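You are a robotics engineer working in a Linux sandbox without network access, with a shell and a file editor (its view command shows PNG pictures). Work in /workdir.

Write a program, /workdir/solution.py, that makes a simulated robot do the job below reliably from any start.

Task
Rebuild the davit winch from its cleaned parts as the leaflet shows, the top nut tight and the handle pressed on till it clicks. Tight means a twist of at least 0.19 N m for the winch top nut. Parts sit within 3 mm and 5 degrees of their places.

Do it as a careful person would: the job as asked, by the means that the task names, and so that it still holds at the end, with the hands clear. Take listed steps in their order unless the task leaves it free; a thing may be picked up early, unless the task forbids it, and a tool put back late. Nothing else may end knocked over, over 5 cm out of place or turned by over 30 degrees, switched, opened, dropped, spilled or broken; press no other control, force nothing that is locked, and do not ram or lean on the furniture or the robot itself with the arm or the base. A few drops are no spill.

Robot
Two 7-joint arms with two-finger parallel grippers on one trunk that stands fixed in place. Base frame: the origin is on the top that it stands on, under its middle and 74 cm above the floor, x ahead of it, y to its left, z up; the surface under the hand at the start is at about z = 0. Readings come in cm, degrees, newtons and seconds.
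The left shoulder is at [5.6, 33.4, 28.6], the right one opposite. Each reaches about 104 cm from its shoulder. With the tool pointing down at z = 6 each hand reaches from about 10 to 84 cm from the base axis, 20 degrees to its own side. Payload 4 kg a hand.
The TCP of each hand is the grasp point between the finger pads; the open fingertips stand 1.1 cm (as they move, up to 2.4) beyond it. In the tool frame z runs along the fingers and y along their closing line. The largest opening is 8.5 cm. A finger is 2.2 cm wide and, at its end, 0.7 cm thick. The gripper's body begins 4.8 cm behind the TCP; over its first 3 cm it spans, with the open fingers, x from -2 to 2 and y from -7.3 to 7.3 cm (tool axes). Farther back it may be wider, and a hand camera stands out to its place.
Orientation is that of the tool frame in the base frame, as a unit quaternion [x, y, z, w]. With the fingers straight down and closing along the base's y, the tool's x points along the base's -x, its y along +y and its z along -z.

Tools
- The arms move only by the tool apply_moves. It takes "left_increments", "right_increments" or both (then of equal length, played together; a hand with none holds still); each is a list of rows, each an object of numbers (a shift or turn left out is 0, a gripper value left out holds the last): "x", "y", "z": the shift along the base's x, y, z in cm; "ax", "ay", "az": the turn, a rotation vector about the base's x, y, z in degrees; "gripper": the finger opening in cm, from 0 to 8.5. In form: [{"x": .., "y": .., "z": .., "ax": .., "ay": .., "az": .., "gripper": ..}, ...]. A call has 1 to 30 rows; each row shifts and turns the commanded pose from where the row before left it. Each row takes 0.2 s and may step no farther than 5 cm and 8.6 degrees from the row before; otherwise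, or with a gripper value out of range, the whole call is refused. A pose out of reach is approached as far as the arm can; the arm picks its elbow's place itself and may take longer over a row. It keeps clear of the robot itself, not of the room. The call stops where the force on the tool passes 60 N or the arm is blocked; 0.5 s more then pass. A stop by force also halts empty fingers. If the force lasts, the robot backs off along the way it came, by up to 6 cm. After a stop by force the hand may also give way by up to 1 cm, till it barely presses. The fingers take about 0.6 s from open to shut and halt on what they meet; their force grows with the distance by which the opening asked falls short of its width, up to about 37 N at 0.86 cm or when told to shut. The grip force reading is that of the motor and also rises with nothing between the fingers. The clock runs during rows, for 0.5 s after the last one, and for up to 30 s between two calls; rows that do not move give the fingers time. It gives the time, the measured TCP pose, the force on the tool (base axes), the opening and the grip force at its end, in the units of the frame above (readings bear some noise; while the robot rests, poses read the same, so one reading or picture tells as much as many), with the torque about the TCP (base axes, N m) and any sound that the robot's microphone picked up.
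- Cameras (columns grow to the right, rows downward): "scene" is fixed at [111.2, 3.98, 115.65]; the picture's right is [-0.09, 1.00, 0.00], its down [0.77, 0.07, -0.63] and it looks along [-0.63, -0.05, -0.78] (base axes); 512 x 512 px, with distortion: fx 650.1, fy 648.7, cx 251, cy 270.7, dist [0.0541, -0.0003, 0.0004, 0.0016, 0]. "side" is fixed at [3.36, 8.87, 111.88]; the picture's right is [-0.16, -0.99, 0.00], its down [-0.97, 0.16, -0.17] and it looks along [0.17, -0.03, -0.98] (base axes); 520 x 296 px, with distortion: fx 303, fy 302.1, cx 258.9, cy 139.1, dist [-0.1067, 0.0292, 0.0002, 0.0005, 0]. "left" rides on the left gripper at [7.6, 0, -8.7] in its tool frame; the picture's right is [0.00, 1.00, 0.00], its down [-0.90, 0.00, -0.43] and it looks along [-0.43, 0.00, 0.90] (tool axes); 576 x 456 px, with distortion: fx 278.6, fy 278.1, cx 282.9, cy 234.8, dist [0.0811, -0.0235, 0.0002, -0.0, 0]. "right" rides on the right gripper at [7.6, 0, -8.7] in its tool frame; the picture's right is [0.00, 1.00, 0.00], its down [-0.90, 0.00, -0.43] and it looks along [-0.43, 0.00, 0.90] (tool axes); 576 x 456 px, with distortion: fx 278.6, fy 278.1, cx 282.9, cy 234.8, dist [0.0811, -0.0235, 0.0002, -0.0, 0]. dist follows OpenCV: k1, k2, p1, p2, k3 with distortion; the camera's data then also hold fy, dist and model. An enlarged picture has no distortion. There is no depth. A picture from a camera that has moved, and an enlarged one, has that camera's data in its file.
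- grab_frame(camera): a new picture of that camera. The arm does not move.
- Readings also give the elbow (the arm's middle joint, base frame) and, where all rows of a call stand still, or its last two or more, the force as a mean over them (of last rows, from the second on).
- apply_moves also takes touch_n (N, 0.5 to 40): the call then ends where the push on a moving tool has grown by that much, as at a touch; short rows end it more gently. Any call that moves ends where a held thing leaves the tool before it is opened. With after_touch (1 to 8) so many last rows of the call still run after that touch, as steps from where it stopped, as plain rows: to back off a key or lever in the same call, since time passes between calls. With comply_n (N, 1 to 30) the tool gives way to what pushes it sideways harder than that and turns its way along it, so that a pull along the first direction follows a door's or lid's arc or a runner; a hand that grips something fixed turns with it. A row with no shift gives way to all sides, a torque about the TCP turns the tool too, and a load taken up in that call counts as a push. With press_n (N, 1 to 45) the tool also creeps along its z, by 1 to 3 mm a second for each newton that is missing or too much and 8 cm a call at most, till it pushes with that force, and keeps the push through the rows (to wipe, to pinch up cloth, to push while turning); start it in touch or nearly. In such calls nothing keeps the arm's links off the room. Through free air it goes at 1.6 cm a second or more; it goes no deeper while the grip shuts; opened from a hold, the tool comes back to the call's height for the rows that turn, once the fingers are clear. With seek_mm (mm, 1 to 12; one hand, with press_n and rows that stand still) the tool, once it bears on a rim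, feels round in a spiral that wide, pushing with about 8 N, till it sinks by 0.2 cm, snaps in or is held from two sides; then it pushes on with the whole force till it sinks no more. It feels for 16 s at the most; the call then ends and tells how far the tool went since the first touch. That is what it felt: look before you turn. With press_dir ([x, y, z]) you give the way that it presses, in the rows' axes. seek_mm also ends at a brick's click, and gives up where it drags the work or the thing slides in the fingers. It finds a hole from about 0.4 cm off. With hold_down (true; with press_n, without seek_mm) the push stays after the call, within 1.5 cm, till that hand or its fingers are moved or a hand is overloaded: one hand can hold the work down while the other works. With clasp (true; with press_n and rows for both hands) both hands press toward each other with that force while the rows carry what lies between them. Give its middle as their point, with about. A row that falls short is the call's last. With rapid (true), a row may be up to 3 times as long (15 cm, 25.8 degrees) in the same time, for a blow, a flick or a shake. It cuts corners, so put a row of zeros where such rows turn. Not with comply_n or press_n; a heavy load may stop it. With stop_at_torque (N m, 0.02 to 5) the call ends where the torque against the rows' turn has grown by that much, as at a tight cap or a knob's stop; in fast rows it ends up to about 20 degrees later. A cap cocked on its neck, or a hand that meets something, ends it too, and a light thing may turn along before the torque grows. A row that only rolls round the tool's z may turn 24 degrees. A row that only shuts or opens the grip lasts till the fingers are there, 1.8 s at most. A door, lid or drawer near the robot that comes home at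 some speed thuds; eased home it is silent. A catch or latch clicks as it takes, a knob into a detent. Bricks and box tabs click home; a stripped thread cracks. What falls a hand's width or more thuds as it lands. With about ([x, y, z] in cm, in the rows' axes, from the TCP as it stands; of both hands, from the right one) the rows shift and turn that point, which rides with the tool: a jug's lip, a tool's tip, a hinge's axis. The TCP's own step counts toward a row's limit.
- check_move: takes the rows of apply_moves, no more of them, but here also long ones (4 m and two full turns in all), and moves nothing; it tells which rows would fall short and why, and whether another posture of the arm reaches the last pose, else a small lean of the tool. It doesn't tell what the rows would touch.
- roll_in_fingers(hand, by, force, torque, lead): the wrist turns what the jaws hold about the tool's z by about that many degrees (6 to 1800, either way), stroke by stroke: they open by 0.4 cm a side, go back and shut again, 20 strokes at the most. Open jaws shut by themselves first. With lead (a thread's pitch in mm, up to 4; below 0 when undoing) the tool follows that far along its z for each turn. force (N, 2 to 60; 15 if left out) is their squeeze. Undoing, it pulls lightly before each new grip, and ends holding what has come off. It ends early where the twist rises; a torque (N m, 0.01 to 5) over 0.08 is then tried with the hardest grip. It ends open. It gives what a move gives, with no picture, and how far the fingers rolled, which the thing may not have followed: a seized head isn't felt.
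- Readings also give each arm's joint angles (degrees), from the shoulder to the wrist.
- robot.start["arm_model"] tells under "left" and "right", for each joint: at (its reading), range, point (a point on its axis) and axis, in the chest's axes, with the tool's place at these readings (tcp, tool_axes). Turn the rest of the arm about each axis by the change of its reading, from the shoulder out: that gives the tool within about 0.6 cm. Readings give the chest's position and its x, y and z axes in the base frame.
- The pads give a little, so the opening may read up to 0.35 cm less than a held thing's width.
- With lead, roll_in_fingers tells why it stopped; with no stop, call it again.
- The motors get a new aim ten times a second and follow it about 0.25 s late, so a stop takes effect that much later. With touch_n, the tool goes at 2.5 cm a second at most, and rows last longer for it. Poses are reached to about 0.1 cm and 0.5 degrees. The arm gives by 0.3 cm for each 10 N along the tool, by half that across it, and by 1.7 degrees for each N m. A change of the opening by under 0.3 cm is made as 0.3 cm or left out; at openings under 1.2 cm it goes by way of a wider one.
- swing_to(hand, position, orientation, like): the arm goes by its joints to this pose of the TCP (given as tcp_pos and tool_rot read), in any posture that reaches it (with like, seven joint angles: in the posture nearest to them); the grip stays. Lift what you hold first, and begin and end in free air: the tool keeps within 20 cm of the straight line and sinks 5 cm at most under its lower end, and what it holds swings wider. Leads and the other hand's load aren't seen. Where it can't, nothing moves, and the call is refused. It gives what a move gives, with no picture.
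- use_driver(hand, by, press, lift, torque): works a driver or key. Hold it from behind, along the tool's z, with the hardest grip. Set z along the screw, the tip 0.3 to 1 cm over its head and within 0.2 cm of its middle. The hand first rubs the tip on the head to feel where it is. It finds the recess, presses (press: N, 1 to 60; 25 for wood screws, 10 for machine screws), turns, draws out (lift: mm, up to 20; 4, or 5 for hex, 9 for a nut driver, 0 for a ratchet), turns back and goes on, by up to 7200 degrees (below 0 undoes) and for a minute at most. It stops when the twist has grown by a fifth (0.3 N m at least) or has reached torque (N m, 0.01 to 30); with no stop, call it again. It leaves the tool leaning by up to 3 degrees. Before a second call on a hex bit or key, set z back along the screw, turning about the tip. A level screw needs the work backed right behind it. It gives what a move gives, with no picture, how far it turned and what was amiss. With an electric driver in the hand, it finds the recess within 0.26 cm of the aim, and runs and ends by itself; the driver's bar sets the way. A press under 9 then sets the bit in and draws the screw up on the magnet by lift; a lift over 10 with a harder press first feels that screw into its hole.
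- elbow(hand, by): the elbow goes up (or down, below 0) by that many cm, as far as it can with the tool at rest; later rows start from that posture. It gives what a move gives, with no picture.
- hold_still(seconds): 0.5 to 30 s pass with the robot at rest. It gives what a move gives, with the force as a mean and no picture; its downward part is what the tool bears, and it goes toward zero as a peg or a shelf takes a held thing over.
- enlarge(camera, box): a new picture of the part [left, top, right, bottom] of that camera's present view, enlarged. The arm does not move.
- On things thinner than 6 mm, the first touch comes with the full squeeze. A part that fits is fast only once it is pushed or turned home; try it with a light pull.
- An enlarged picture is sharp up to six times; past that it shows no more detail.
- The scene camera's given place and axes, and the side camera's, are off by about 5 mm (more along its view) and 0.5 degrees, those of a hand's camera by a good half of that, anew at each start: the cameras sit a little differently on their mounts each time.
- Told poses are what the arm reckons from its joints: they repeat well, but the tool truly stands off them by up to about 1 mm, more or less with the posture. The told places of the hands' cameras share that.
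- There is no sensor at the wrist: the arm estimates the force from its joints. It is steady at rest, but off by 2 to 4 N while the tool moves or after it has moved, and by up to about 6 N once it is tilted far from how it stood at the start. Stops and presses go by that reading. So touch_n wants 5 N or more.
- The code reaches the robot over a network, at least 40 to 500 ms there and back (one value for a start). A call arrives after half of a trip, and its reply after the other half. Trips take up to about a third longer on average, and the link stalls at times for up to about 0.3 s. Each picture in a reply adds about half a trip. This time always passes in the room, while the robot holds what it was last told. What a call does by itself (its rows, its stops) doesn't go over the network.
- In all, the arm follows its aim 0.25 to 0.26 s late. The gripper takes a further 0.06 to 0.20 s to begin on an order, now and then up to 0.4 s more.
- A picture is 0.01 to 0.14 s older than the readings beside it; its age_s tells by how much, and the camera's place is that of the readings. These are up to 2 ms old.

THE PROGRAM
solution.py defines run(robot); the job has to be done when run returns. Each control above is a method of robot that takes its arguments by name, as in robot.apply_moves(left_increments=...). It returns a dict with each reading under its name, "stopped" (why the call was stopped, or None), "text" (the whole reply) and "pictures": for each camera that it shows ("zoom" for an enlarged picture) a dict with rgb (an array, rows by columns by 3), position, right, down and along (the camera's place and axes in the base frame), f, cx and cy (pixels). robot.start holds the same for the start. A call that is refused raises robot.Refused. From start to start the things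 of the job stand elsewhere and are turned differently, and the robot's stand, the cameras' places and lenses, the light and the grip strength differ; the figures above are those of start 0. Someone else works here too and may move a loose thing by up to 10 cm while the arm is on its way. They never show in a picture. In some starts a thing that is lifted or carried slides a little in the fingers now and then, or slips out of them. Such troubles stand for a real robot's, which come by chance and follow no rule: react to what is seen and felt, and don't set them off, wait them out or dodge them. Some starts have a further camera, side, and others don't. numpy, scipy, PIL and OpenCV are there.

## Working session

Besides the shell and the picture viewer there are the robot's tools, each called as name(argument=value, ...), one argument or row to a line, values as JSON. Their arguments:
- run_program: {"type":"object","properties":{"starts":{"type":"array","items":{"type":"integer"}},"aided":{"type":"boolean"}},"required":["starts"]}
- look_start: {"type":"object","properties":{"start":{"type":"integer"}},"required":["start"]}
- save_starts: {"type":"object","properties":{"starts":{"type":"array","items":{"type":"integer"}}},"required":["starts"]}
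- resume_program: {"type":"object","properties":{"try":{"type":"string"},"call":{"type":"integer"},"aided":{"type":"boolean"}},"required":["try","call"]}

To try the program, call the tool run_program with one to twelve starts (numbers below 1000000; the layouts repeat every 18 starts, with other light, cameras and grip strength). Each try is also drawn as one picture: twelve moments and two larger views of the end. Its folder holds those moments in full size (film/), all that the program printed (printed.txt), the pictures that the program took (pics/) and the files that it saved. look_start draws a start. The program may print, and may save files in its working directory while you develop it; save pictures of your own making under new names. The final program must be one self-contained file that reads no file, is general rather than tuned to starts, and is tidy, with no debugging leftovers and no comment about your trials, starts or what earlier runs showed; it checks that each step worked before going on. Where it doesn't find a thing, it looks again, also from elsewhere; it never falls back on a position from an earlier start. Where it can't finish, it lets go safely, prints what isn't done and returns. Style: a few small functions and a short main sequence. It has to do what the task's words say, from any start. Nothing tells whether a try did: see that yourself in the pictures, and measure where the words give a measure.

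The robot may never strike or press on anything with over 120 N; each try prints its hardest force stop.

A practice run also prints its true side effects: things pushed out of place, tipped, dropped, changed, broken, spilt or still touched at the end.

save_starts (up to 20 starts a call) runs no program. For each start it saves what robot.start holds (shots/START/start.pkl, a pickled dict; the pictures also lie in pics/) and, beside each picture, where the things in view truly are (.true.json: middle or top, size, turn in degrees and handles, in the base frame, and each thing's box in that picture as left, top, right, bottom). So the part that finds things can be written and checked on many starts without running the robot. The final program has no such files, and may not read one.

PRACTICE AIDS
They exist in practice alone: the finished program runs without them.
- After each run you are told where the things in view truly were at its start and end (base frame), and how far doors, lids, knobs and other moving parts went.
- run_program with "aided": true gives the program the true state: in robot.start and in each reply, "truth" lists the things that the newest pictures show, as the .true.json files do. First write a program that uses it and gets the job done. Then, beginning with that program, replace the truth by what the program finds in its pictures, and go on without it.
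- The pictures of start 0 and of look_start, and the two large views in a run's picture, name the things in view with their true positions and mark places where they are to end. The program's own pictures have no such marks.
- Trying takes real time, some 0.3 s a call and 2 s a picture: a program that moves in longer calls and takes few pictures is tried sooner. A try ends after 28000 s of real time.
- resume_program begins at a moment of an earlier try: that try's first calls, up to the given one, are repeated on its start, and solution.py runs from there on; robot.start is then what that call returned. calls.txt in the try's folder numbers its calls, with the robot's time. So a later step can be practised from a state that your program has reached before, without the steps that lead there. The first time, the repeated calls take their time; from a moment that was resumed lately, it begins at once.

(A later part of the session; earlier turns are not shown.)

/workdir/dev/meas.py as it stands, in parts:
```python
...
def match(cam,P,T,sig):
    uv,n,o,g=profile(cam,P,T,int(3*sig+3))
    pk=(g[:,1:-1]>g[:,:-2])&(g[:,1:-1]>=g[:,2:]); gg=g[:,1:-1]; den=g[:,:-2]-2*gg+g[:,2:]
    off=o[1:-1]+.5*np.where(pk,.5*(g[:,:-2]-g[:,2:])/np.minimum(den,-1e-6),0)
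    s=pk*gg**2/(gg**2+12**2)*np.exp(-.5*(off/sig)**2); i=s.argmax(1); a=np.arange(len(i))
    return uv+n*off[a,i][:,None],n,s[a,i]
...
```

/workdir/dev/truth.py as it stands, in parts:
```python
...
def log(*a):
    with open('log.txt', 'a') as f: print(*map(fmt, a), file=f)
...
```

View /workdir/tmp/a.png

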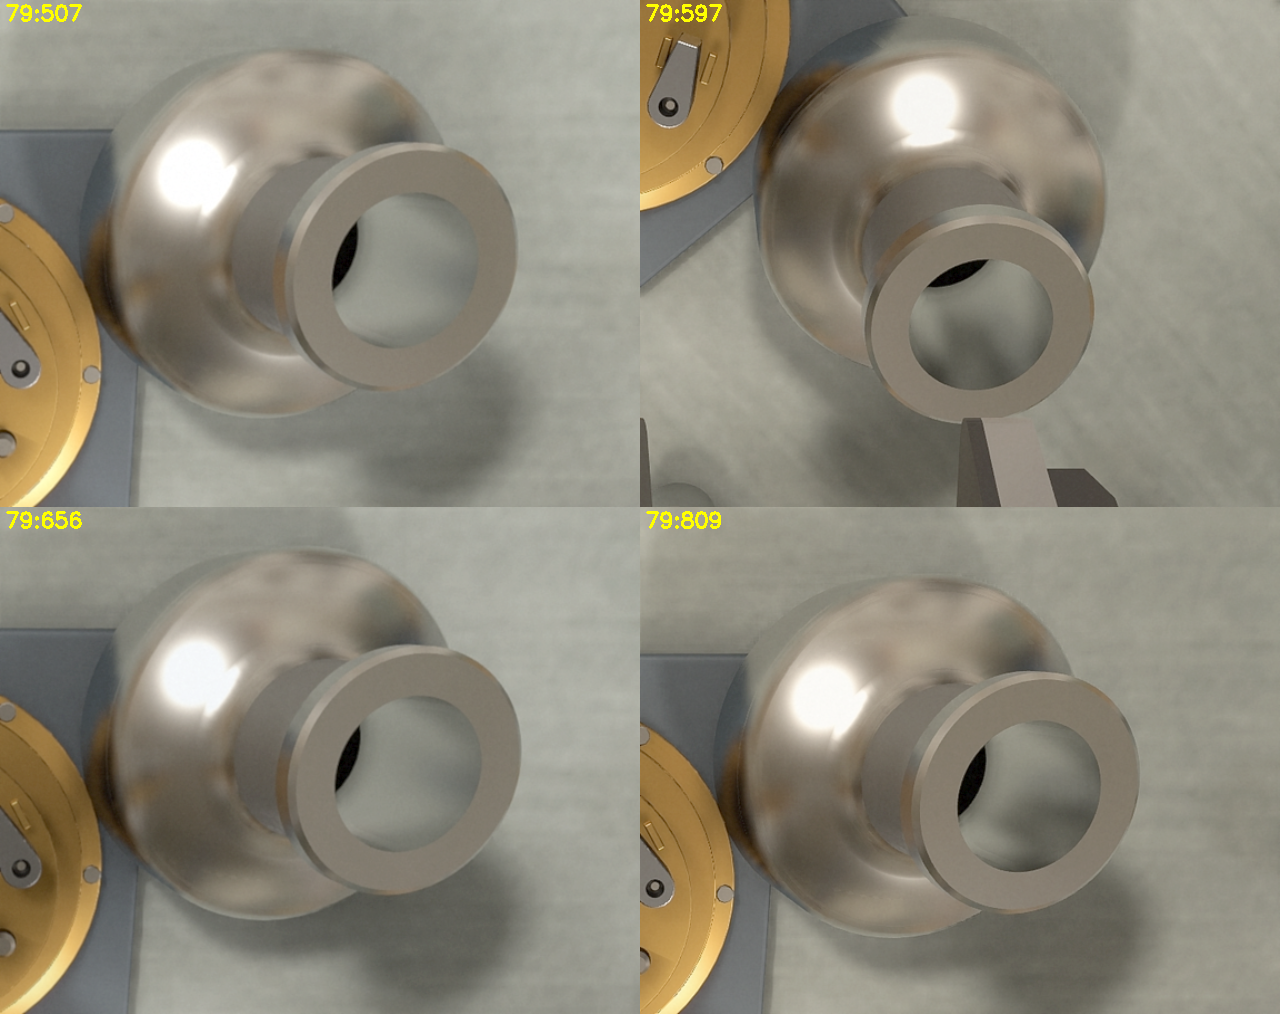

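```bash
cd /workdir && cat > tmp/z10.py <<'EOF'
import glob, re, collections, numpy as np
H = collections.defaultdict(list)
for f in glob.glob('runs/02[238]*/log.txt') + glob.glob('runs/03*/log.txt'):
    for l in open(f):
        m = re.match(r'  (found|reject) \d+ (.*?) (-?\d\.\d\d) \[.*?\] lean (\d+)', l)
        if m: H[m[2], 'L' if int(m[4]) > 45 else 'lean' if int(m[4]) > 1 else 'up'].append(float(m[3]))
print(' ' * 22, ' '.join(f'{x:4.2f}' for x in np.arange(0.05, 0.9, 0.05)))
for k in sorted(H): print(f'{k[0]:14}{k[1]:8}', ' '.join(f'{n:4d}' if n else '   .' for n in np.histogram(H[k], np.arange(0.05, 0.95, 0.05) - 1e-6)[0]))
EOF
python3 tmp/z10.py; grep -hE "reject [0-9]+ (drum 0.(1[5-9]|2)|handle 0.[23]|carrier 0.[23]|top plate 0.[23]|large gear 0.[3])|found [0-9]+ (handle|top plate|carrier|large gear|drum) 0.4" runs/02[238]*/log.txt runs/03*/log.txt | cut -c1-130
```

```text
                       0.05 0.10 0.15 0.20 0.25 0.30 0.35 0.40 0.45 0.50 0.55 0.60 0.65 0.70 0.75 0.80 0.85
bearing       L           .    .    3    7    5    1    2    2    .    .    .    1    5    2    1    .    1
bearing       lean        .    .    .    .    1    .    .    .    .    .    2    .    1    1    1    2    1
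bearing       up          .    .    .    1    .    .    .    .    .    .    1    3   26   38   49   49   43
carrier       lean        .    2    2    .    .    .    .    .    .    1    1    4    3    1    .    .    .
carrier       up          .    1    1    .    .    .    .    .    .    2    9   17   20   51   15    1    .
drum          lean        8    1    .    .    1    5    3    2    1    .    .    .    .    .    .    .    .
drum          up         62   52    1    .    .    .    .    .    1   10   33   68    7    1    .    .    .
handle        L           .    6   19   22   38   56   40   14    2    1    1    .    .    .    .    .    .
handle        lean        .    .    3    3    1    1    .    .    .    .    1    .    .    .    .    .    .
handle        up          1    1    5    5    4    3    .    1    8   18   39   43   13    .    .    .    .
large gear    L           8    5    .    .    1    .    .    .    .    .    .    .    .    .    .    .    .
large gear    lean        1    .    .    .    .    .    .    .    .    .    1    1    .    .    .    .    .
large gear    up          1    .    1    .    .    .    .    1    6    .    9   28   54   22    7    2    .
pawl          L           2   29  126  191   70   39   21   18   12   10    6    7   10    9    5    1    .
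pawl          lean        2    3    2    5    1    .    .    .    1    .    .    2    3    9    1    1    .
pawl          up          .    1    3    8    5    .    1    .    .    .    2   12   25   56   68   97  120
small gear    L           3    .    .    .    .    .    .    .    .    .    .    .    3    2    5    .    .
small gear    lean        .    .    .    .    .    .    .    .    .    .    2    1    3    1    1    .    .
small gear    up          .    3    1    1    .    .    .    .    .    1   13   82   94   73   69   15    .
spacer        L           .    .    9   31   18   12    6   11    9    2    3    2    1    .    .    .    .
spacer        lean        .    .    .    .    .    .    .    .    .    .    .    .    .    1    1    1    .
spacer        up          .    .    .    .   11    .    .    .    .    .    2    .    .    1    7   17   49
top nut       L           .    1    .    .    .    1    1    3    1    1    .    .    .    .    .    .    .
top nut       lean        4    .    .    .    .    .    .    .    .    .    .    .    .    .    .    .    .
top nut       up         10    8    .    .    .    .    .    .    .    .    2    9   44   54    6    .    .
top plate     lean        6   18    5    .    .    .    .    1    .    .    1    .    .    .    .    .    .
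top plate     up         22   55    8    .    .    .    .    .    .    .    1    2   11   31   23   14   25
  reject 39 handle 0.36 [44.62 48.52  1.29] lean 90 yaw 155 true spacer off [-5.78 13.72 -0.71] tilt 0 yaw -91.0 | handleL:0.36 ha
  reject 56 handle 0.33 [11.51 49.16  1.28] lean 90 yaw -99 true pawl off [-7.69 12.26 -0.92] tilt 18 yaw -148.0 | handleL:0.33 ha
  reject 70 handle 0.39 [ 51.39 -13.16   2.67] lean 89 yaw -7 true drum off [ 8.29  4.44 -3.73] tilt 0 yaw -90.0 | handleL:0.37 ha
  reject 39 handle 0.33 [43.99 49.22  1.29] lean 90 yaw 166 true spacer off [ 7.29 13.32 -0.71] tilt 0 yaw -164.0 | handleL:0.37 h
  reject 55 handle 0.32 [11.56 49.19  1.28] lean 90 yaw -9 true small gear off [-9.64  8.99 -0.92] tilt 16 yaw 85.0 | handleL:0.32
  reject 70 handle 0.39 [40.68 -0.07  2.87] lean 88 yaw -144 true pawl off [-2.92  6.23  0.97] tilt 0 yaw 96.0 | handleL:0.32 hand
  reject 78 handle 0.38 [30.54  2.6   2.73] lean 94 yaw 126 true pedestal off [-5.06  1.2  -6.37] tilt 0 yaw -90.0 | handleL:0.34 
  found 661 handle 0.48 [ 25.56 -21.12   4.89] lean 0 yaw -90 true handle off [-0.04 -0.02 -0.01] tilt 0 yaw -90.0 | handle:0.48 h
  reject 39 handle 0.31 [39.1  52.04  3.7 ] lean 0 yaw 179 true small gear off [ 6.9  13.14  1.8 ] tilt 0 yaw 90.0 | handle:0.31 h
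  reject 58 handle 0.32 [14.55 49.23  1.3 ] lean 90 yaw 163 true small gear off [-6.35 13.93 -0.6 ] tilt 0 yaw -168.0 | handleL:0.
  reject 79 handle 0.26 [16.36 13.98  4.23] lean 87 yaw -53 true small gear off [0.16 6.78 3.53] tilt 0 yaw 146.0 | handleL:0.32 h
  reject 90 handle 0.32 [ 51.06 -21.57   2.52] lean 89 yaw -5 true drum off [ 7.96 -3.97 -3.88] tilt 0 yaw -90.0 | handleL:0.35 ha
  reject 39 handle 0.36 [44.67 53.71  1.29] lean 90 yaw 174 true spacer off [ 4.87 12.11 -0.71] tilt 0 yaw 36.0 | handleL:0.36 han
  reject 54 handle 0.32 [11.55 54.29  1.27] lean 90 yaw -64 true small gear off [-10.35  10.49  -0.63] tilt 0 yaw -15.0 | handleL:
  found 69 handle 0.47 [40.8   5.27  2.09] lean 88 yaw 152 true pedestal off [ 5.2  -1.13 -7.01] tilt 0 yaw -90.0 | handleL:0.38 h
  reject 75 handle 0.32 [30.54  7.62  2.41] lean 94 yaw 99 true pedestal off [-5.06  1.22 -6.69] tilt 0 yaw -90.0 | handleL:0.31 h
  reject 85 handle 0.32 [ 56.61 -27.46   0.96] lean 86 yaw 41 true top plate off [11.01 -1.86 -1.34] tilt 0 yaw -90.0 | handleL:0.
  reject 55 handle 0.32 [14.14 49.23  1.29] lean 90 yaw 90 true pawl off [-1.56 11.23  0.79] tilt 90 yaw -68.0 | handleL:0.32 hand
  reject 78 handle 0.39 [30.47  2.58  2.75] lean 94 yaw 134 true pedestal off [-5.13  1.18 -6.35] tilt 0 yaw -90.0 | handleL:0.35 
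  reject 88 handle 0.29 [ 41.4  -38.53   3.7 ] lean 0 yaw 0 true top plate off [-4.2  -7.93  1.4 ] tilt 0 yaw -90.0 | handleL:0.33
  reject 39 handle 0.32 [44.06 48.64  1.29] lean 90 yaw 140 true bearing off [-3.74  9.04 -1.51] tilt 9 yaw 140.0 | handleL:0.32 h
  reject 56 handle 0.32 [14.16 49.31  1.28] lean 90 yaw -152 true small gear off [-7.64 10.11 -0.62] tilt 0 yaw 117.0 | handleL:0.
  reject 69 handle 0.31 [45.5  -1.09  2.8 ] lean 92 yaw 46 true pawl off [-0.8  -8.89  0.9 ] tilt 0 yaw 78.0 | handleL:0.32 handle
  found 87 handle 0.41 [ 42.06 -40.68   2.84] lean 109 yaw 175 true top plate off [ -3.54 -10.08   0.54] tilt 0 yaw -90.0 | handle
  found 98 large gear 0.47 [16.19 31.93  0.69] lean 0 yaw 8 true large gear off [ 0.09 -0.07 -0.01] tilt 0 yaw 32.0 | large g:0.47
  found 503 handle 0.49 [ 25.57 -21.1    4.84] lean 0 yaw -90 true handle off [-0.03  0.   -0.06] tilt 0 yaw -90.0 | handle:0.49 h
  reject 39 handle 0.30 [28.95 39.72  1.29] lean 90 yaw -1 true pawl off [-1.05 11.62 -0.41] tilt 90 yaw -146.0 | handleL:0.30 han
  reject 54 handle 0.27 [14.45 13.84  1.28] lean 90 yaw -75 true small gear off [-1.15 -7.56  0.58] tilt 0 yaw 147.0 | handleL:0.2
  reject 66 handle 0.31 [46.2  -9.37  2.44] lean 91 yaw -90 true pawl off [ 1.1  -7.97  0.54] tilt 0 yaw -6.0 | handleL:0.31 handl
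  reject 74 handle 0.30 [30.59 -9.94  2.48] lean 90 yaw -30 true pedestal off [-5.01 -1.34 -6.62] tilt 0 yaw -90.0 | handleL:0.30 
  reject 85 handle 0.30 [ 56.48 -30.15   1.28] lean 90 yaw 74 true drum off [13.38 -2.55 -5.12] tilt 0 yaw -90.0 | handleL:0.30 ha
  found 583 handle 0.44 [ 35.61 -16.33  19.32] lean 0 yaw -90 true handle off [0.11 0.17 0.42] tilt 9 yaw -90.0 | handle:0.44 hand
  reject 39 handle 0.30 [50.74  9.48  2.22] lean 88 yaw 21 true carrier off [6.64 1.58 0.02] tilt 0 yaw -78.0 | handleL:0.26 handl
  reject 53 handle 0.26 [20.16 16.72  1.93] lean 84 yaw 108 true pawl off [ 4.26 -6.58  1.23] tilt 0 yaw 147.0 | handleL:0.25 hand
  reject 62 handle 0.36 [ 37.09 -13.79   2.5 ] lean 90 yaw -176 true pedestal off [ 1.49 -5.19 -6.6 ] tilt 0 yaw -90.0 | handleL:0
  reject 70 handle 0.32 [29.98 -7.44  2.8 ] lean 95 yaw -74 true pedestal off [-5.62  1.16 -6.3 ] tilt 0 yaw -90.0 | handleL:0.30 
  reject 365 handle 0.27 [14.51 21.15  1.27] lean 90 yaw 87 true pawl off [-2.59  2.95  0.57] tilt 180 yaw -92.0 | handleL:0.27 ha
  reject 564 handle 0.39 [ 36.89 -13.83   2.48] lean 90 yaw -156 true small gear off [ 2.89 -2.43 -1.42] tilt 0 yaw 11.0 | handleL
  reject 569 handle 0.23 [16.47  4.41  4.07] lean 12 yaw 91 true small gear off [-17.53  10.21   0.17] tilt 0 yaw 41.0 | handleL:0
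  reject 590 handle 0.29 [14.51 21.53  1.28] lean 90 yaw 92 true small gear off [-19.49  27.33  -2.62] tilt 0 yaw 41.0 | handleL:0
  reject 597 handle 0.31 [ 20.73 -24.64   3.35] lean 88 yaw 167 true handle off [-4.87  6.46 -1.55] tilt 0 yaw -90.0 | handleL:0.2
  reject 39 handle 0.31 [44.85 48.61  1.28] lean 90 yaw -4 true bearing off [ 2.05 10.51 -1.22] tilt 0 yaw -67.0 | handleL:0.31 ha
  reject 54 handle 0.31 [17.28 28.99  3.7 ] lean 0 yaw 89 true small gear off [-3.82  2.09  1.8 ] tilt 0 yaw -164.0 | handle:0.31 
  reject 63 handle 0.34 [45.42  0.13  2.25] lean 92 yaw 54 true pawl off [-2.08 -4.67  0.35] tilt 0 yaw 15.0 | handleL:0.33 handle
  found 71 handle 0.44 [30.56  2.45  2.5 ] lean 94 yaw 40 true pedestal off [-5.04  1.05 -6.6 ] tilt 0 yaw -90.0 | handleL:0.29 ha
  reject 80 handle 0.29 [ 56.44 -27.98   1.49] lean 84 yaw 77 true top plate off [10.84  2.62 -0.81] tilt 0 yaw -90.0 | handleL:0.
  reject 39 handle 0.21 [50.2  25.09  3.7 ] lean 0 yaw 91 true bearing off [-0.7   8.09  2.4 ] tilt 0 yaw 3.0 | handle:0.21 handle
  reject 57 handle 0.33 [11.93 16.07  3.33] lean 101 yaw -101 true pawl off [-3.17 -4.93  1.43] tilt 0 yaw -93.0 | handleL:0.33 ha
  reject 67 handle 0.34 [ 29.66 -13.85   2.5 ] lean 90 yaw 177 true pedestal off [-0.94 -5.25 -6.6 ] tilt 0 yaw -90.0 | handleL:0.
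  reject 75 handle 0.39 [25.56 -7.39  2.75] lean 94 yaw 137 true pedestal off [-5.04  1.21 -6.35] tilt 0 yaw -90.0 | handleL:0.29 
  reject 89 handle 0.35 [ 37.33 -50.07   2.56] lean 105 yaw 179 true top plate off [-3.27 -9.47  0.26] tilt 0 yaw -90.0 | handleL:
  reject 39 handle 0.21 [48.5  45.68  2.49] lean 90 yaw 90 true bearing off [ 5.9   8.28 -0.01] tilt 0 yaw -125.0 | handleL:0.21 h
  reject 54 handle 0.31 [14.5  31.53  1.29] lean 90 yaw -101 true small gear off [-9.8   2.13 -0.61] tilt 0 yaw -108.0 | handle:0.
  reject 63 handle 0.38 [40.69 -0.26  2.8 ] lean 87 yaw -163 true pedestal off [ 5.09 -1.66 -6.3 ] tilt 0 yaw -90.0 | handleL:0.27
  reject 73 handle 0.37 [30.56  2.64  2.72] lean 95 yaw 123 true pedestal off [-5.04  1.24 -6.38] tilt 0 yaw -90.0 | handleL:0.29 
  reject 83 handle 0.21 [ 51.8  -40.06   3.86] lean 1 yaw 91 true top plate off [ 6.2  -9.46  1.56] tilt 0 yaw -90.0 | handle:0.23
  reject 57 handle 0.39 [17.04 31.98  3.73] lean 101 yaw -102 true small gear off [-3.06  2.48  1.83] tilt 0 yaw 0.0 | handle:0.32
  reject 66 handle 0.32 [51.33  7.83  2.51] lean 89 yaw 5 true carrier off [  7.23 -10.07   0.31] tilt 0 yaw -78.0 | handleL:0.34 
  reject 74 handle 0.39 [30.52 -0.18  2.82] lean 94 yaw -132 true pedestal off [-5.08 -1.58 -6.28] tilt 0 yaw -90.0 | handleL:0.33
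  reject 85 handle 0.24 [ 46.57 -47.46   3.7 ] lean 0 yaw -1 true top nut off [ 7.47 -6.76  3.1 ] tilt 0 yaw 76.0 | handleL:0.33 h
  reject 54 handle 0.29 [14.5  43.06  1.28] lean 90 yaw 137 None | handleL:0.29 handleL:0.29 handle:0.22 ev 4.04
  reject 66 handle 0.29 [46.15  0.33  2.45] lean 91 yaw 91 None | handleL:0.29 handleL:0.29 handleL:0.28 handle:0.16 ev 5.43
  reject 74 handle 0.23 [14.78  2.49  1.27] lean 90 yaw -49 None | handleL:0.23 handleL:0.22 handleL:0.20 handle:0.19 ev 1.65
  reject 86 handle 0.27 [ 56.3  -33.48   1.88] lean 84 yaw 48 None | handleL:0.25 handleL:0.24 handleL:0.24 handle:0.16 ev 2.95
  found 97 large gear 0.47 [16.13 30.64  0.7 ] lean 0 yaw -2 None | large g:0.47 large g:0.47 large gL:0.13 ev 9.34
  reject 56 handle 0.37 [16.81 39.    1.95] lean 110 yaw -84 None | handleL:0.34 handleL:0.31 handleL:0.28 handle:0.25 ev 7.97
  reject 68 handle 0.33 [34.38  1.56  2.49] lean 90 yaw -84 None | handleL:0.29 handleL:0.33 handle:0.24 ev 5.97
  found 76 handle 0.41 [30.59  7.7   2.72] lean 94 yaw 132 None | handleL:0.32 handleL:0.27 handleL:0.23 handle:0.18 ev 9.41
  reject 88 handle 0.37 [ 44.67 -35.98   1.97] lean 106 yaw -3 None | handleL:0.30 handleL:0.29 handleL:0.29 handle:0.18 ev 7.86
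  reject 39 handle 0.38 [28.95 54.22  1.28] lean 90 yaw 156 None | handleL:0.38 handleL:0.33 handleL:0.37 handle:0.21 ev 8.05
  found 48 large gear 0.48 [30.8  36.46  1.9 ] lean 0 yaw 2 None | large g:0.48 spacerL:0.26 spacer:0.21 top nut:0.09 small g:0.14
  reject 55 handle 0.28 [14.54 32.01  1.27] lean 90 yaw -86 None | handleL:0.28 handleL:0.26 handleL:0.26 handle:0.22 ev 3.68
  reject 64 handle 0.34 [45.47  5.68  2.8 ] lean 92 yaw -14 None | handleL:0.34 handleL:0.33 handleL:0.30 handle:0.12 ev 8.45
  reject 71 handle 0.33 [30.46  7.63  2.78] lean 94 yaw 132 None | handleL:0.32 handleL:0.27 handleL:0.30 handle:0.16 ev 7.53
  reject 82 handle 0.31 [ 50.73 -14.07   2.43] lean 84 yaw 44 None | handleL:0.21 handleL:0.28 handleL:0.20 handle:0.20 ev 6.15
  reject 57 handle 0.33 [19.51 25.32  2.03] lean 82 yaw 103 None | handleL:0.33 handleL:0.32 handleL:0.22 handle:0.18 ev 7.54
  reject 66 handle 0.31 [ 36.85 -10.35   1.91] lean 101 yaw -175 None | handleL:0.30 handle:0.28 handle:0.26 ev 4.77
  reject 73 handle 0.36 [29.93 -3.82  3.8 ] lean 94 yaw 38 None | handleL:0.30 handleL:0.35 handleL:0.31 handle:0.16 ev 6.99
  reject 84 handle 0.23 [ 50.75 -38.88   1.28] lean 90 yaw 61 None | handleL:0.23 handleL:0.20 handleL:0.20 handle:0.18 ev 1.56
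  found 569 drum 0.47 [34.93 15.88  6.43] lean 0 yaw 177 None | drum:0.47 ev 16.28
  reject 39 handle 0.20 [40.76 27.04  2.48] lean 90 yaw -56 None | handleL:0.20 handleL:0.15 handle:0.15 ev 0.19
  found 55 handle 0.41 [11.87 14.58  1.89] lean 111 yaw 82 None | handleL:0.35 handleL:0.31 handle:0.22 ev 8.84
  reject 65 handle 0.36 [40.52 -4.44  2.42] lean 91 yaw -89 None | handleL:0.35 handleL:0.27 handleL:0.36 handle:0.14 ev 9.42
  found 73 handle 0.42 [25.59 -5.04  2.78] lean 94 yaw -132 None | handleL:0.33 handleL:0.38 handleL:0.30 handle:0.20 ev 9.57
  reject 55 handle 0.28 [14.58 30.77  1.25] lean 90 yaw 91 None | handleL:0.28 handleL:0.23 handleL:0.22 handle:0.19 ev 3.56
  reject 62 handle 0.29 [36.92 -3.89  2.49] lean 90 yaw -4 None | handleL:0.29 handle:0.27 handle:0.27 ev 4.35
  reject 72 handle 0.33 [30.57  2.71  2.85] lean 94 yaw 141 None | handleL:0.31 handleL:0.30 handleL:0.21 handle:0.16 ev 5.92
  reject 81 handle 0.20 [ 54.84 -39.43   1.28] lean 90 yaw 62 None | handle:0.22 handleL:0.20 handleL:0.14 ev 0.19
  found 851 handle 0.49 [ 25.51 -21.1    4.87] lean 0 yaw -90 None | handle:0.49 handle:0.48 handleL:0.36 ev 14.76
  found 51 large gear 0.49 [30.78 36.5   1.9 ] lean 0 yaw 2 None | large g:0.49 spacer:0.21 spacerL:0.20 top nut:0.11 bearing:0.13
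  reject 58 handle 0.30 [14.51 31.99  1.27] lean 90 yaw -90 None | handleL:0.30 handleL:0.28 handle:0.20 ev 2.22
  reject 67 handle 0.26 [45.34  5.2   3.35] lean 92 yaw 14 None | handleL:0.29 handleL:0.36 handleL:0.35 handle:0.13 ev 0.70
  reject 74 handle 0.32 [30.45  7.64  2.86] lean 94 yaw 137 None | handleL:0.31 handleL:0.24 handleL:0.20 handle:0.16 ev 3.01
  reject 85 handle 0.23 [ 54.8  -19.39   3.7 ] lean 0 yaw 91 None | handleL:0.29 handle:0.23 handleL:0.21 ev -1.58
  reject 42 handle 0.20 [40.77 27.02  2.47] lean 90 yaw -56 None | handleL:0.20 handleL:0.14 handleL:0.13 handle:0.13 ev -2.90
  reject 57 handle 0.31 [12.13 16.31  3.76] lean 102 yaw -88 None | handleL:0.32 handleL:0.31 handle:0.23 ev 2.98
  reject 68 handle 0.37 [40.51 -4.63  3.22] lean 92 yaw 29 None | handleL:0.37 handleL:0.37 handleL:0.37 handle:0.12 ev 7.29
  reject 86 handle 0.24 [ 51.56 -31.82   1.29] lean 90 yaw 77 None | handleL:0.24 handleL:0.14 handleL:0.14 handle:0.13 ev -0.28
  reject 58 handle 0.36 [16.82 39.03  1.95] lean 110 yaw -79 None | handleL:0.33 handleL:0.30 handleL:0.26 handle:0.24 ev 5.07
  reject 70 handle 0.32 [34.65  1.32  2.96] lean 88 yaw 128 None | handleL:0.30 handleL:0.30 handle:0.24 ev 3.25
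  reject 77 handle 0.38 [30.57  7.74  2.77] lean 95 yaw 135 None | handleL:0.30 handleL:0.29 handleL:0.22 handle:0.18 ev 5.92
  reject 88 handle 0.24 [ 44.18 -36.04   3.78] lean 34 yaw 1 None | handleL:0.29 handleL:0.29 handleL:0.29 handle:0.17 ev -0.57
  reject 42 handle 0.30 [41.13 44.61  2.46] lean 90 yaw -93 None | handleL:0.30 handleL:0.27 handleL:0.27 handle:0.20 ev 2.65
  reject 55 handle 0.29 [17.9  28.51  3.7 ] lean 0 yaw 90 None | handle:0.29 handleL:0.33 handleL:0.31 ev 3.05
  reject 66 handle 0.39 [47.06  0.67  3.23] lean 92 yaw -26 None | handleL:0.37 handleL:0.36 handleL:0.21 handle:0.10 ev 8.35
  found 87 top plate 0.42 [ 45.6  -31.96   2.08] lean 16 yaw 0 None | top pla:0.33 ev 5.55
  reject 58 handle 0.28 [14.53 31.28  1.27] lean 90 yaw 88 None | handleL:0.28 handle:0.22 handleL:0.23 ev 1.35
  reject 68 handle 0.23 [45.72  0.47  2.86] lean 115 yaw 96 None | handleL:0.28 handleL:0.27 handleL:0.25 handle:0.17 ev -1.22
  reject 76 handle 0.29 [30.5   2.67  2.77] lean 90 yaw -3 None | handleL:0.30 handleL:0.27 handleL:0.23 handle:0.13 ev 1.81
  reject 87 handle 0.21 [ 50.93 -28.84   5.1 ] lean 102 yaw 34 None | handleL:0.23 handleL:0.22 handleL:0.19 handle:0.13 ev -2.43
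  reject 42 handle 0.24 [53.97 41.36  2.49] lean 90 yaw 85 None | handle:0.19 handleL:0.24 handleL:0.18 ev -0.53
  reject 57 handle 0.29 [19.97 25.55  2.08] lean 86 yaw 135 None | handleL:0.28 handleL:0.25 handleL:0.25 handle:0.21 ev 2.32
  reject 67 handle 0.38 [36.66 -3.54  2.91] lean 100 yaw -154 None | handleL:0.27 handleL:0.33 handleL:0.24 handle:0.20 ev 4.88
  reject 76 handle 0.34 [30.38 -0.01  3.94] lean 90 yaw -13 None | handleL:0.34 handleL:0.26 handleL:0.22 handle:0.17 ev 3.52
  reject 87 handle 0.23 [ 44.38 -40.81   4.39] lean 33 yaw -176 None | handleL:0.30 handleL:0.29 handleL:0.28 handle:0.18 ev -1.14
  found 551 handle 0.49 [ 25.53 -21.1    4.91] lean 1 yaw -91 None | handle:0.49 handle:0.49 handleL:0.33 ev 12.96
  reject 56 handle 0.29 [20.14 27.82  1.31] lean 90 yaw 90 None | handleL:0.34 handleL:0.26 handleL:0.29 handle:0.19 ev 2.30
  reject 66 handle 0.35 [45.55  0.48  2.86] lean 93 yaw -144 None | handleL:0.34 handleL:0.33 handleL:0.29 handle:0.13 ev 6.22
  reject 74 handle 0.33 [16.89 13.98  2.19] lean 109 yaw 78 None | handleL:0.31 handleL:0.29 handle:0.21 ev 3.75
  reject 698 handle 0.33 [ 29.87 -11.57   4.9 ] lean 0 yaw -75 None | handle:0.33 handle:0.32 handleL:0.28 ev 4.49
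  found 704 handle 0.46 [ 26.85 -10.82   2.63] lean 95 yaw 116 None | handleL:0.45 handleL:0.38 handleL:0.34 ev 10.01
  found 709 handle 0.42 [ 26.85 -10.8    3.41] lean 85 yaw -125 None | handleL:0.51 handle:0.29 handleL:0.30 ev 7.84
  reject 716 handle 0.25 [ 45.11 -45.35   1.93] lean 115 yaw 175 None | handleL:0.27 handleL:0.28 handleL:0.25 handle:0.18 ev 0.26
  reject 721 handle 0.22 [  7.69 -19.6    1.29] lean 90 yaw -29 None | handleL:0.22 handleL:0.20 handleL:0.21 handle:0.16 ev -1.43
  reject 733 handle 0.39 [17.18 31.69  3.8 ] lean 101 yaw -74 None | handle:0.34 handle:0.35 handleL:0.37 ev 5.68
  found 738 handle 0.44 [ 26.99 -10.88   2.83] lean 89 yaw -153 None | handleL:0.42 handle:0.35 handleL:0.34 ev 9.83
  reject 761 handle 0.30 [ 32.38 -22.77   2.29] lean 93 yaw 161 None | handleL:0.29 handleL:0.26 handleL:0.28 handle:0.19 ev 2.84
  reject 762 handle 0.29 [ 34.78 -18.82   3.25] lean 87 yaw -89 None | handleL:0.22 handleL:0.22 handleL:0.19 handle:0.16 ev 1.72
  reject 767 handle 0.32 [ 18.24 -21.88   3.92] lean 3 yaw -89 None | handle:0.37 handle:0.31 handleL:0.24 ev 4.38
  reject 777 handle 0.29 [16.38 11.8   4.24] lean 79 yaw 97 None | handleL:0.23 handleL:0.22 handleL:0.21 handle:0.20 ev 1.83
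  reject 778 handle 0.39 [15.96 14.06  1.9 ] lean 113 yaw -90 None | handleL:0.26 handleL:0.23 handle:0.22 ev 5.68
  reject 785 handle 0.28 [ 18.53 -34.04   1.28] lean 90 yaw -67 None | handleL:0.28 handle:0.25 handleL:0.24 ev 1.27
  reject 786 handle 0.24 [ 18.52 -34.07   1.28] lean 90 yaw -104 None | handleL:0.25 handleL:0.24 handleL:0.20 handle:0.16 ev -0.3
  reject 793 handle 0.21 [61.77 33.77  1.28] lean 90 yaw 101 None | handleL:0.21 handleL:0.16 handle:0.17 ev -1.72
  reject 794 handle 0.22 [61.67 33.78  1.28] lean 90 yaw 102 None | handleL:0.22 handle:0.16 handleL:0.16 ev -1.11
  reject 799 handle 0.27 [14.74 29.64  1.13] lean 102 yaw -86 None | handleL:0.21 handleL:0.22 handleL:0.19 handle:0.18 ev 0.92
  reject 800 handle 0.29 [14.72 30.96  0.93] lean 103 yaw -84 None | handleL:0.22 handleL:0.21 handleL:0.23 handle:0.18 ev 1.58
  reject 806 handle 0.32 [18.49 35.29  1.28] lean 90 yaw 56 None | handleL:0.32 handleL:0.28 handle:0.21 ev 2.51
  reject 807 handle 0.23 [16.9  34.38  4.5 ] lean 100 yaw -93 None | handleL:0.27 handleL:0.23 handleL:0.18 handle:0.18 ev -0.65
  reject 42 handle 0.26 [28.87 39.99  1.29] lean 90 yaw 68 None | handleL:0.25 handleL:0.26 handleL:0.23 handle:0.21 ev 0.50
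  reject 58 handle 0.31 [13.82 33.43  1.31] lean 84 yaw 127 None | handleL:0.29 handleL:0.30 handleL:0.30 handle:0.22 ev 2.67
  reject 68 handle 0.35 [ 45.58 -10.07   3.21] lean 92 yaw -94 None | handleL:0.34 handleL:0.29 handleL:0.23 handle:0.20 ev 6.13
  reject 76 handle 0.27 [30.51 -7.07  2.42] lean 95 yaw -42 None | handleL:0.27 handleL:0.20 handle:0.18 ev 0.66
  reject 87 handle 0.21 [ 51.61 -39.66   3.53] lean 90 yaw -176 None | handleL:0.23 handleL:0.21 handleL:0.21 handle:0.14 ev -2.55
  found 96 handle 0.49 [ 25.71 -31.25   4.89] lean 0 yaw -91 None | handle:0.49 handle:0.49 handleL:0.36 ev 15.56
  reject 147 handle 0.29 [62.08 33.84  1.27] lean 90 yaw -88 None | handleL:0.29 handle:0.25 handleL:0.29 ev 1.98
  reject 148 handle 0.29 [62.08 33.83  1.28] lean 90 yaw -93 None | handleL:0.29 handleL:0.28 handle:0.23 ev 1.76
  reject 613 handle 0.29 [ 39.28 -13.74   3.03] lean 91 yaw 112 None | handleL:0.33 handleL:0.22 handleL:0.22 handle:0.20 ev 1.49
  reject 618 handle 0.27 [30.58 -7.15  2.63] lean 94 yaw -78 None | handleL:0.16 handleL:0.26 handleL:0.14 handle:0.11 ev 0.61
  reject 625 handle 0.20 [48.47 35.71  2.48] lean 90 yaw -78 None | handleL:0.20 handle:0.19 handleL:0.18 ev -2.71
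  reject 639 handle 0.24 [14.6  17.25  1.27] lean 90 yaw -131 None | handleL:0.23 handleL:0.24 handleL:0.21 handle:0.15 ev -0.70
  reject 646 handle 0.29 [ 29.84 -31.18   3.49] lean 96 yaw -62 None | handleL:0.17 handleL:0.18 handle:0.15 ev 2.18
  reject 56 handle 0.33 [13.19 48.12  1.25] lean 90 yaw -118 None | handleL:0.30 handleL:0.33 handleL:0.33 handle:0.25 ev 3.57
  reject 67 handle 0.38 [40.58  5.37  2.6 ] lean 88 yaw -159 None | handleL:0.28 handleL:0.30 handleL:0.31 handle:0.11 ev 6.13
  reject 73 handle 0.26 [25.89  7.48  3.87] lean 86 yaw -101 None | handleL:0.25 handleL:0.26 handleL:0.17 handle:0.17 ev 0.37
  reject 56 handle 0.25 [14.57 17.43  1.27] lean 90 yaw -94 None | handleL:0.25 handleL:0.25 handleL:0.22 handle:0.20 ev 0.18
  reject 72 handle 0.32 [30.56 -7.31  2.71] lean 94 yaw 134 None | handleL:0.29 handleL:0.20 handleL:0.29 handle:0.18 ev 2.90
  reject 42 handle 0.26 [44.8  50.39  3.7 ] lean 0 yaw 1 None | handle:0.26 handleL:0.25 handleL:0.23 ev 0.30
  reject 57 handle 0.29 [14.6  31.21  1.27] lean 90 yaw 125 None | handleL:0.29 handleL:0.26 handleL:0.26 handle:0.19 ev 1.87
  reject 68 handle 0.36 [36.91 -3.86  2.47] lean 90 yaw -178 None | handleL:0.36 handleL:0.29 handleL:0.22 handle:0.12 ev 4.92
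  reject 76 handle 0.30 [30.53  2.72  3.43] lean 95 yaw -117 None | handleL:0.39 handleL:0.27 handle:0.18 ev 2.18
  reject 86 handle 0.23 [ 56.1  -27.26   2.24] lean 85 yaw 25 None | handleL:0.25 handleL:0.21 handleL:0.28 handle:0.17 ev -0.69
  reject 55 handle 0.27 [20.24 27.29  2.19] lean 87 yaw 20 None | handleL:0.27 handleL:0.26 handleL:0.23 handle:0.19 ev 1.00
  reject 69 handle 0.37 [45.43  2.07  2.8 ] lean 92 yaw -39 None | handleL:0.32 handleL:0.38 handleL:0.35 handle:0.14 ev 7.16
  reject 75 handle 0.36 [30.53  2.57  2.75] lean 94 yaw 127 None | handleL:0.29 handleL:0.24 handleL:0.23 handle:0.19 ev 4.81
  reject 85 handle 0.26 [ 44.86 -45.44   1.88] lean 115 yaw -166 None | handleL:0.28 handleL:0.23 handleL:0.23 handle:0.11 ev 0.61
  found 686 handle 0.49 [ 25.56 -21.09   4.86] lean 0 yaw -90 None | handle:0.49 handle:0.49 handleL:0.32 ev 12.62
  found 710 handle 0.49 [ 25.53 -20.9    4.86] lean 0 yaw -92 None | handle:0.49 handle:0.49 handleL:0.37 ev 12.74
  reject 59 handle 0.30 [11.74 18.33  2.76] lean 99 yaw -96 None | handleL:0.30 handleL:0.29 handle:0.21 ev 2.22
  reject 77 handle 0.36 [25.61 -7.32  2.83] lean 94 yaw 139 None | handleL:0.29 handleL:0.27 handleL:0.22 handle:0.19 ev 4.98
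  reject 91 handle 0.35 [ 39.61 -50.88   1.91] lean 109 yaw 0 None | handleL:0.32 handleL:0.30 handleL:0.28 handle:0.18 ev 4.07
  reject 42 handle 0.26 [54.9  27.9   3.71] lean 0 yaw -92 None | handle:0.26 handleL:0.18 handleL:0.18 ev 0.91
  reject 59 handle 0.32 [13.94 43.22  1.26] lean 90 yaw -120 None | handleL:0.32 handleL:0.29 handle:0.24 ev 3.28
  reject 69 handle 0.30 [40.73  0.08  2.72] lean 87 yaw -79 None | handleL:0.36 handleL:0.28 handleL:0.29 handle:0.12 ev 2.38
  reject 77 handle 0.26 [16.56 14.06  4.23] lean 12 yaw 89 None | handleL:0.28 handle:0.23 handle:0.21 ev 0.53
  found 104 large gear 0.47 [16.12 32.02  0.72] lean 0 yaw 8 None | large g:0.47 large g:0.47 large gL:0.13 ev 7.91
  reject 42 handle 0.30 [38.64 49.21  1.29] lean 90 yaw -168 None | handleL:0.30 handleL:0.30 handleL:0.26 handle:0.26 ev 2.79
  reject 56 handle 0.32 [13.99 42.88  1.28] lean 90 yaw 177 None | handleL:0.32 handle:0.25 handleL:0.28 ev 3.00
  reject 68 handle 0.34 [40.82  0.4   3.01] lean 87 yaw -54 None | handleL:0.34 handleL:0.36 handleL:0.24 handle:0.12 ev 4.35
  reject 75 handle 0.37 [30.61  2.68  2.81] lean 94 yaw 131 None | handleL:0.34 handleL:0.27 handleL:0.26 handle:0.18 ev 5.19
  found 98 large gear 0.47 [16.09 30.74  0.71] lean 0 yaw -2 None | large g:0.47 large g:0.47 large gL:0.15 ev 7.88
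  reject 557 drum 0.29 [ 40.01 -10.2    6.65] lean 3 yaw -5 None | drum:0.23 ev 2.58
  found 809 drum 0.43 [ 40.13 -10.09   6.66] lean 4 yaw -2 None | drum:0.29 ev 10.98
  found 1031 drum 0.42 [ 40.16 -10.09   6.67] lean 4 yaw -153 None | drum:0.21 ev 10.81
  found 1072 drum 0.46 [40.02 -9.92  6.88] lean 5 yaw -150 None | drum:0.35 drum:0.22 ev 11.79
  found 51 large gear 0.40 [30.88 36.53  1.9 ] lean 0 yaw 2 None | large g:0.40 spacerL:0.20 pawlL:0.23 top nut:0.10 spacer:0.17 b
  reject 58 handle 0.31 [14.66 32.07  1.28] lean 90 yaw -99 None | handleL:0.31 handleL:0.30 handle:0.22 ev 2.96
  reject 67 handle 0.34 [40.89  7.79  3.11] lean 88 yaw -24 None | handleL:0.35 handleL:0.21 handleL:0.30 handle:0.12 ev 4.22
  reject 74 handle 0.38 [30.63  7.56  3.1 ] lean 94 yaw -81 None | handleL:0.28 handleL:0.30 handleL:0.25 handle:0.18 ev 5.28
  found 812 handle 0.49 [ 25.64 -15.94   4.87] lean 0 yaw -90 None | handle:0.49 handle:0.49 handle:0.35 ev 12.01
  reject 42 handle 0.20 [53.16 37.18  2.11] lean 96 yaw -53 None | handleL:0.20 handle:0.20 handle:0.18 ev -2.16
  reject 61 handle 0.39 [15.45 25.77  2.07] lean 107 yaw 97 None | handleL:0.33 handleL:0.31 handleL:0.26 handle:0.20 ev 5.79
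  reject 69 handle 0.37 [40.14 -6.57  2.98] lean 88 yaw -164 None | handleL:0.28 handleL:0.25 handleL:0.24 handle:0.14 ev 5.98
  reject 76 handle 0.36 [30.   -3.71  2.74] lean 94 yaw 136 None | handleL:0.32 handleL:0.33 handleL:0.26 handle:0.20 ev 5.07
  reject 58 handle 0.28 [16.44 31.48  4.12] lean 91 yaw -18 None | handle:0.30 handleL:0.34 handleL:0.24 ev 0.98
  reject 68 handle 0.30 [40.87 -0.28  2.52] lean 88 yaw -158 None | handleL:0.29 handleL:0.35 handleL:0.26 handle:0.12 ev 2.44
  reject 74 handle 0.27 [16.65  9.2   4.49] lean 73 yaw -88 None | handleL:0.31 handleL:0.27 handleL:0.23 handle:0.22 ev 0.75
  reject 42 handle 0.31 [51.51 25.91  1.29] lean 90 yaw -75 None | handleL:0.31 handleL:0.19 handle:0.16 ev 2.65
  reject 58 handle 0.22 [10.63 15.39  3.7 ] lean 0 yaw -93 None | handle:0.22 handleL:0.21 handleL:0.20 ev -1.95
  reject 69 handle 0.23 [40.8  -4.7   2.51] lean 113 yaw 102 None | handleL:0.31 handleL:0.28 handleL:0.26 handle:0.17 ev -1.10
  reject 76 handle 0.35 [25.53 -2.38  2.77] lean 90 yaw -9 None | handleL:0.34 handleL:0.27 handleL:0.23 handle:0.16 ev 4.08
  reject 41 drum 0.16 [42.3  20.52  6.43] lean 0 yaw 0 None | drum:0.16 drum:0.11 ev -5.82
  reject 57 handle 0.27 [16.76 30.97  2.86] lean 98 yaw -86 None | handleL:0.34 handleL:0.28 handleL:0.21 handle:0.17 ev 1.20
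  reject 66 handle 0.32 [40.84 -0.28  3.22] lean 87 yaw -164 None | handleL:0.37 handleL:0.26 handleL:0.28 handle:0.11 ev 3.22
  reject 85 handle 0.22 [ 54.88 -39.46   1.28] lean 90 yaw 60 None | handle:0.22 handleL:0.22 handleL:0.17 ev -1.54
```

```bash
cd /workdir && ls && wc -l src/* && cat dev/build.sh
```

```text
__pycache__
dev
pics
runs
shots
solution.py
src
src_run023
src_run029
src_run031
src_run032
start0
tmp
   94 src/10_poses.py
  179 src/20_shapes.py
   84 src/25_kinds.py
  211 src/30_views.py
  252 src/40_arms.py
   80 src/45_bench.py
  204 src/48_find.py
  202 src/50_plan.py
  232 src/60_handling.py
 1538 total
#!/bin/bash
cd /workdir
if [ $# -eq 0 ]; then cat src/*.py | grep -v '# DEV$' > solution.py; else cat src/*.py "$@" > solution.py; fi
python3 -m py_compile solution.py
```

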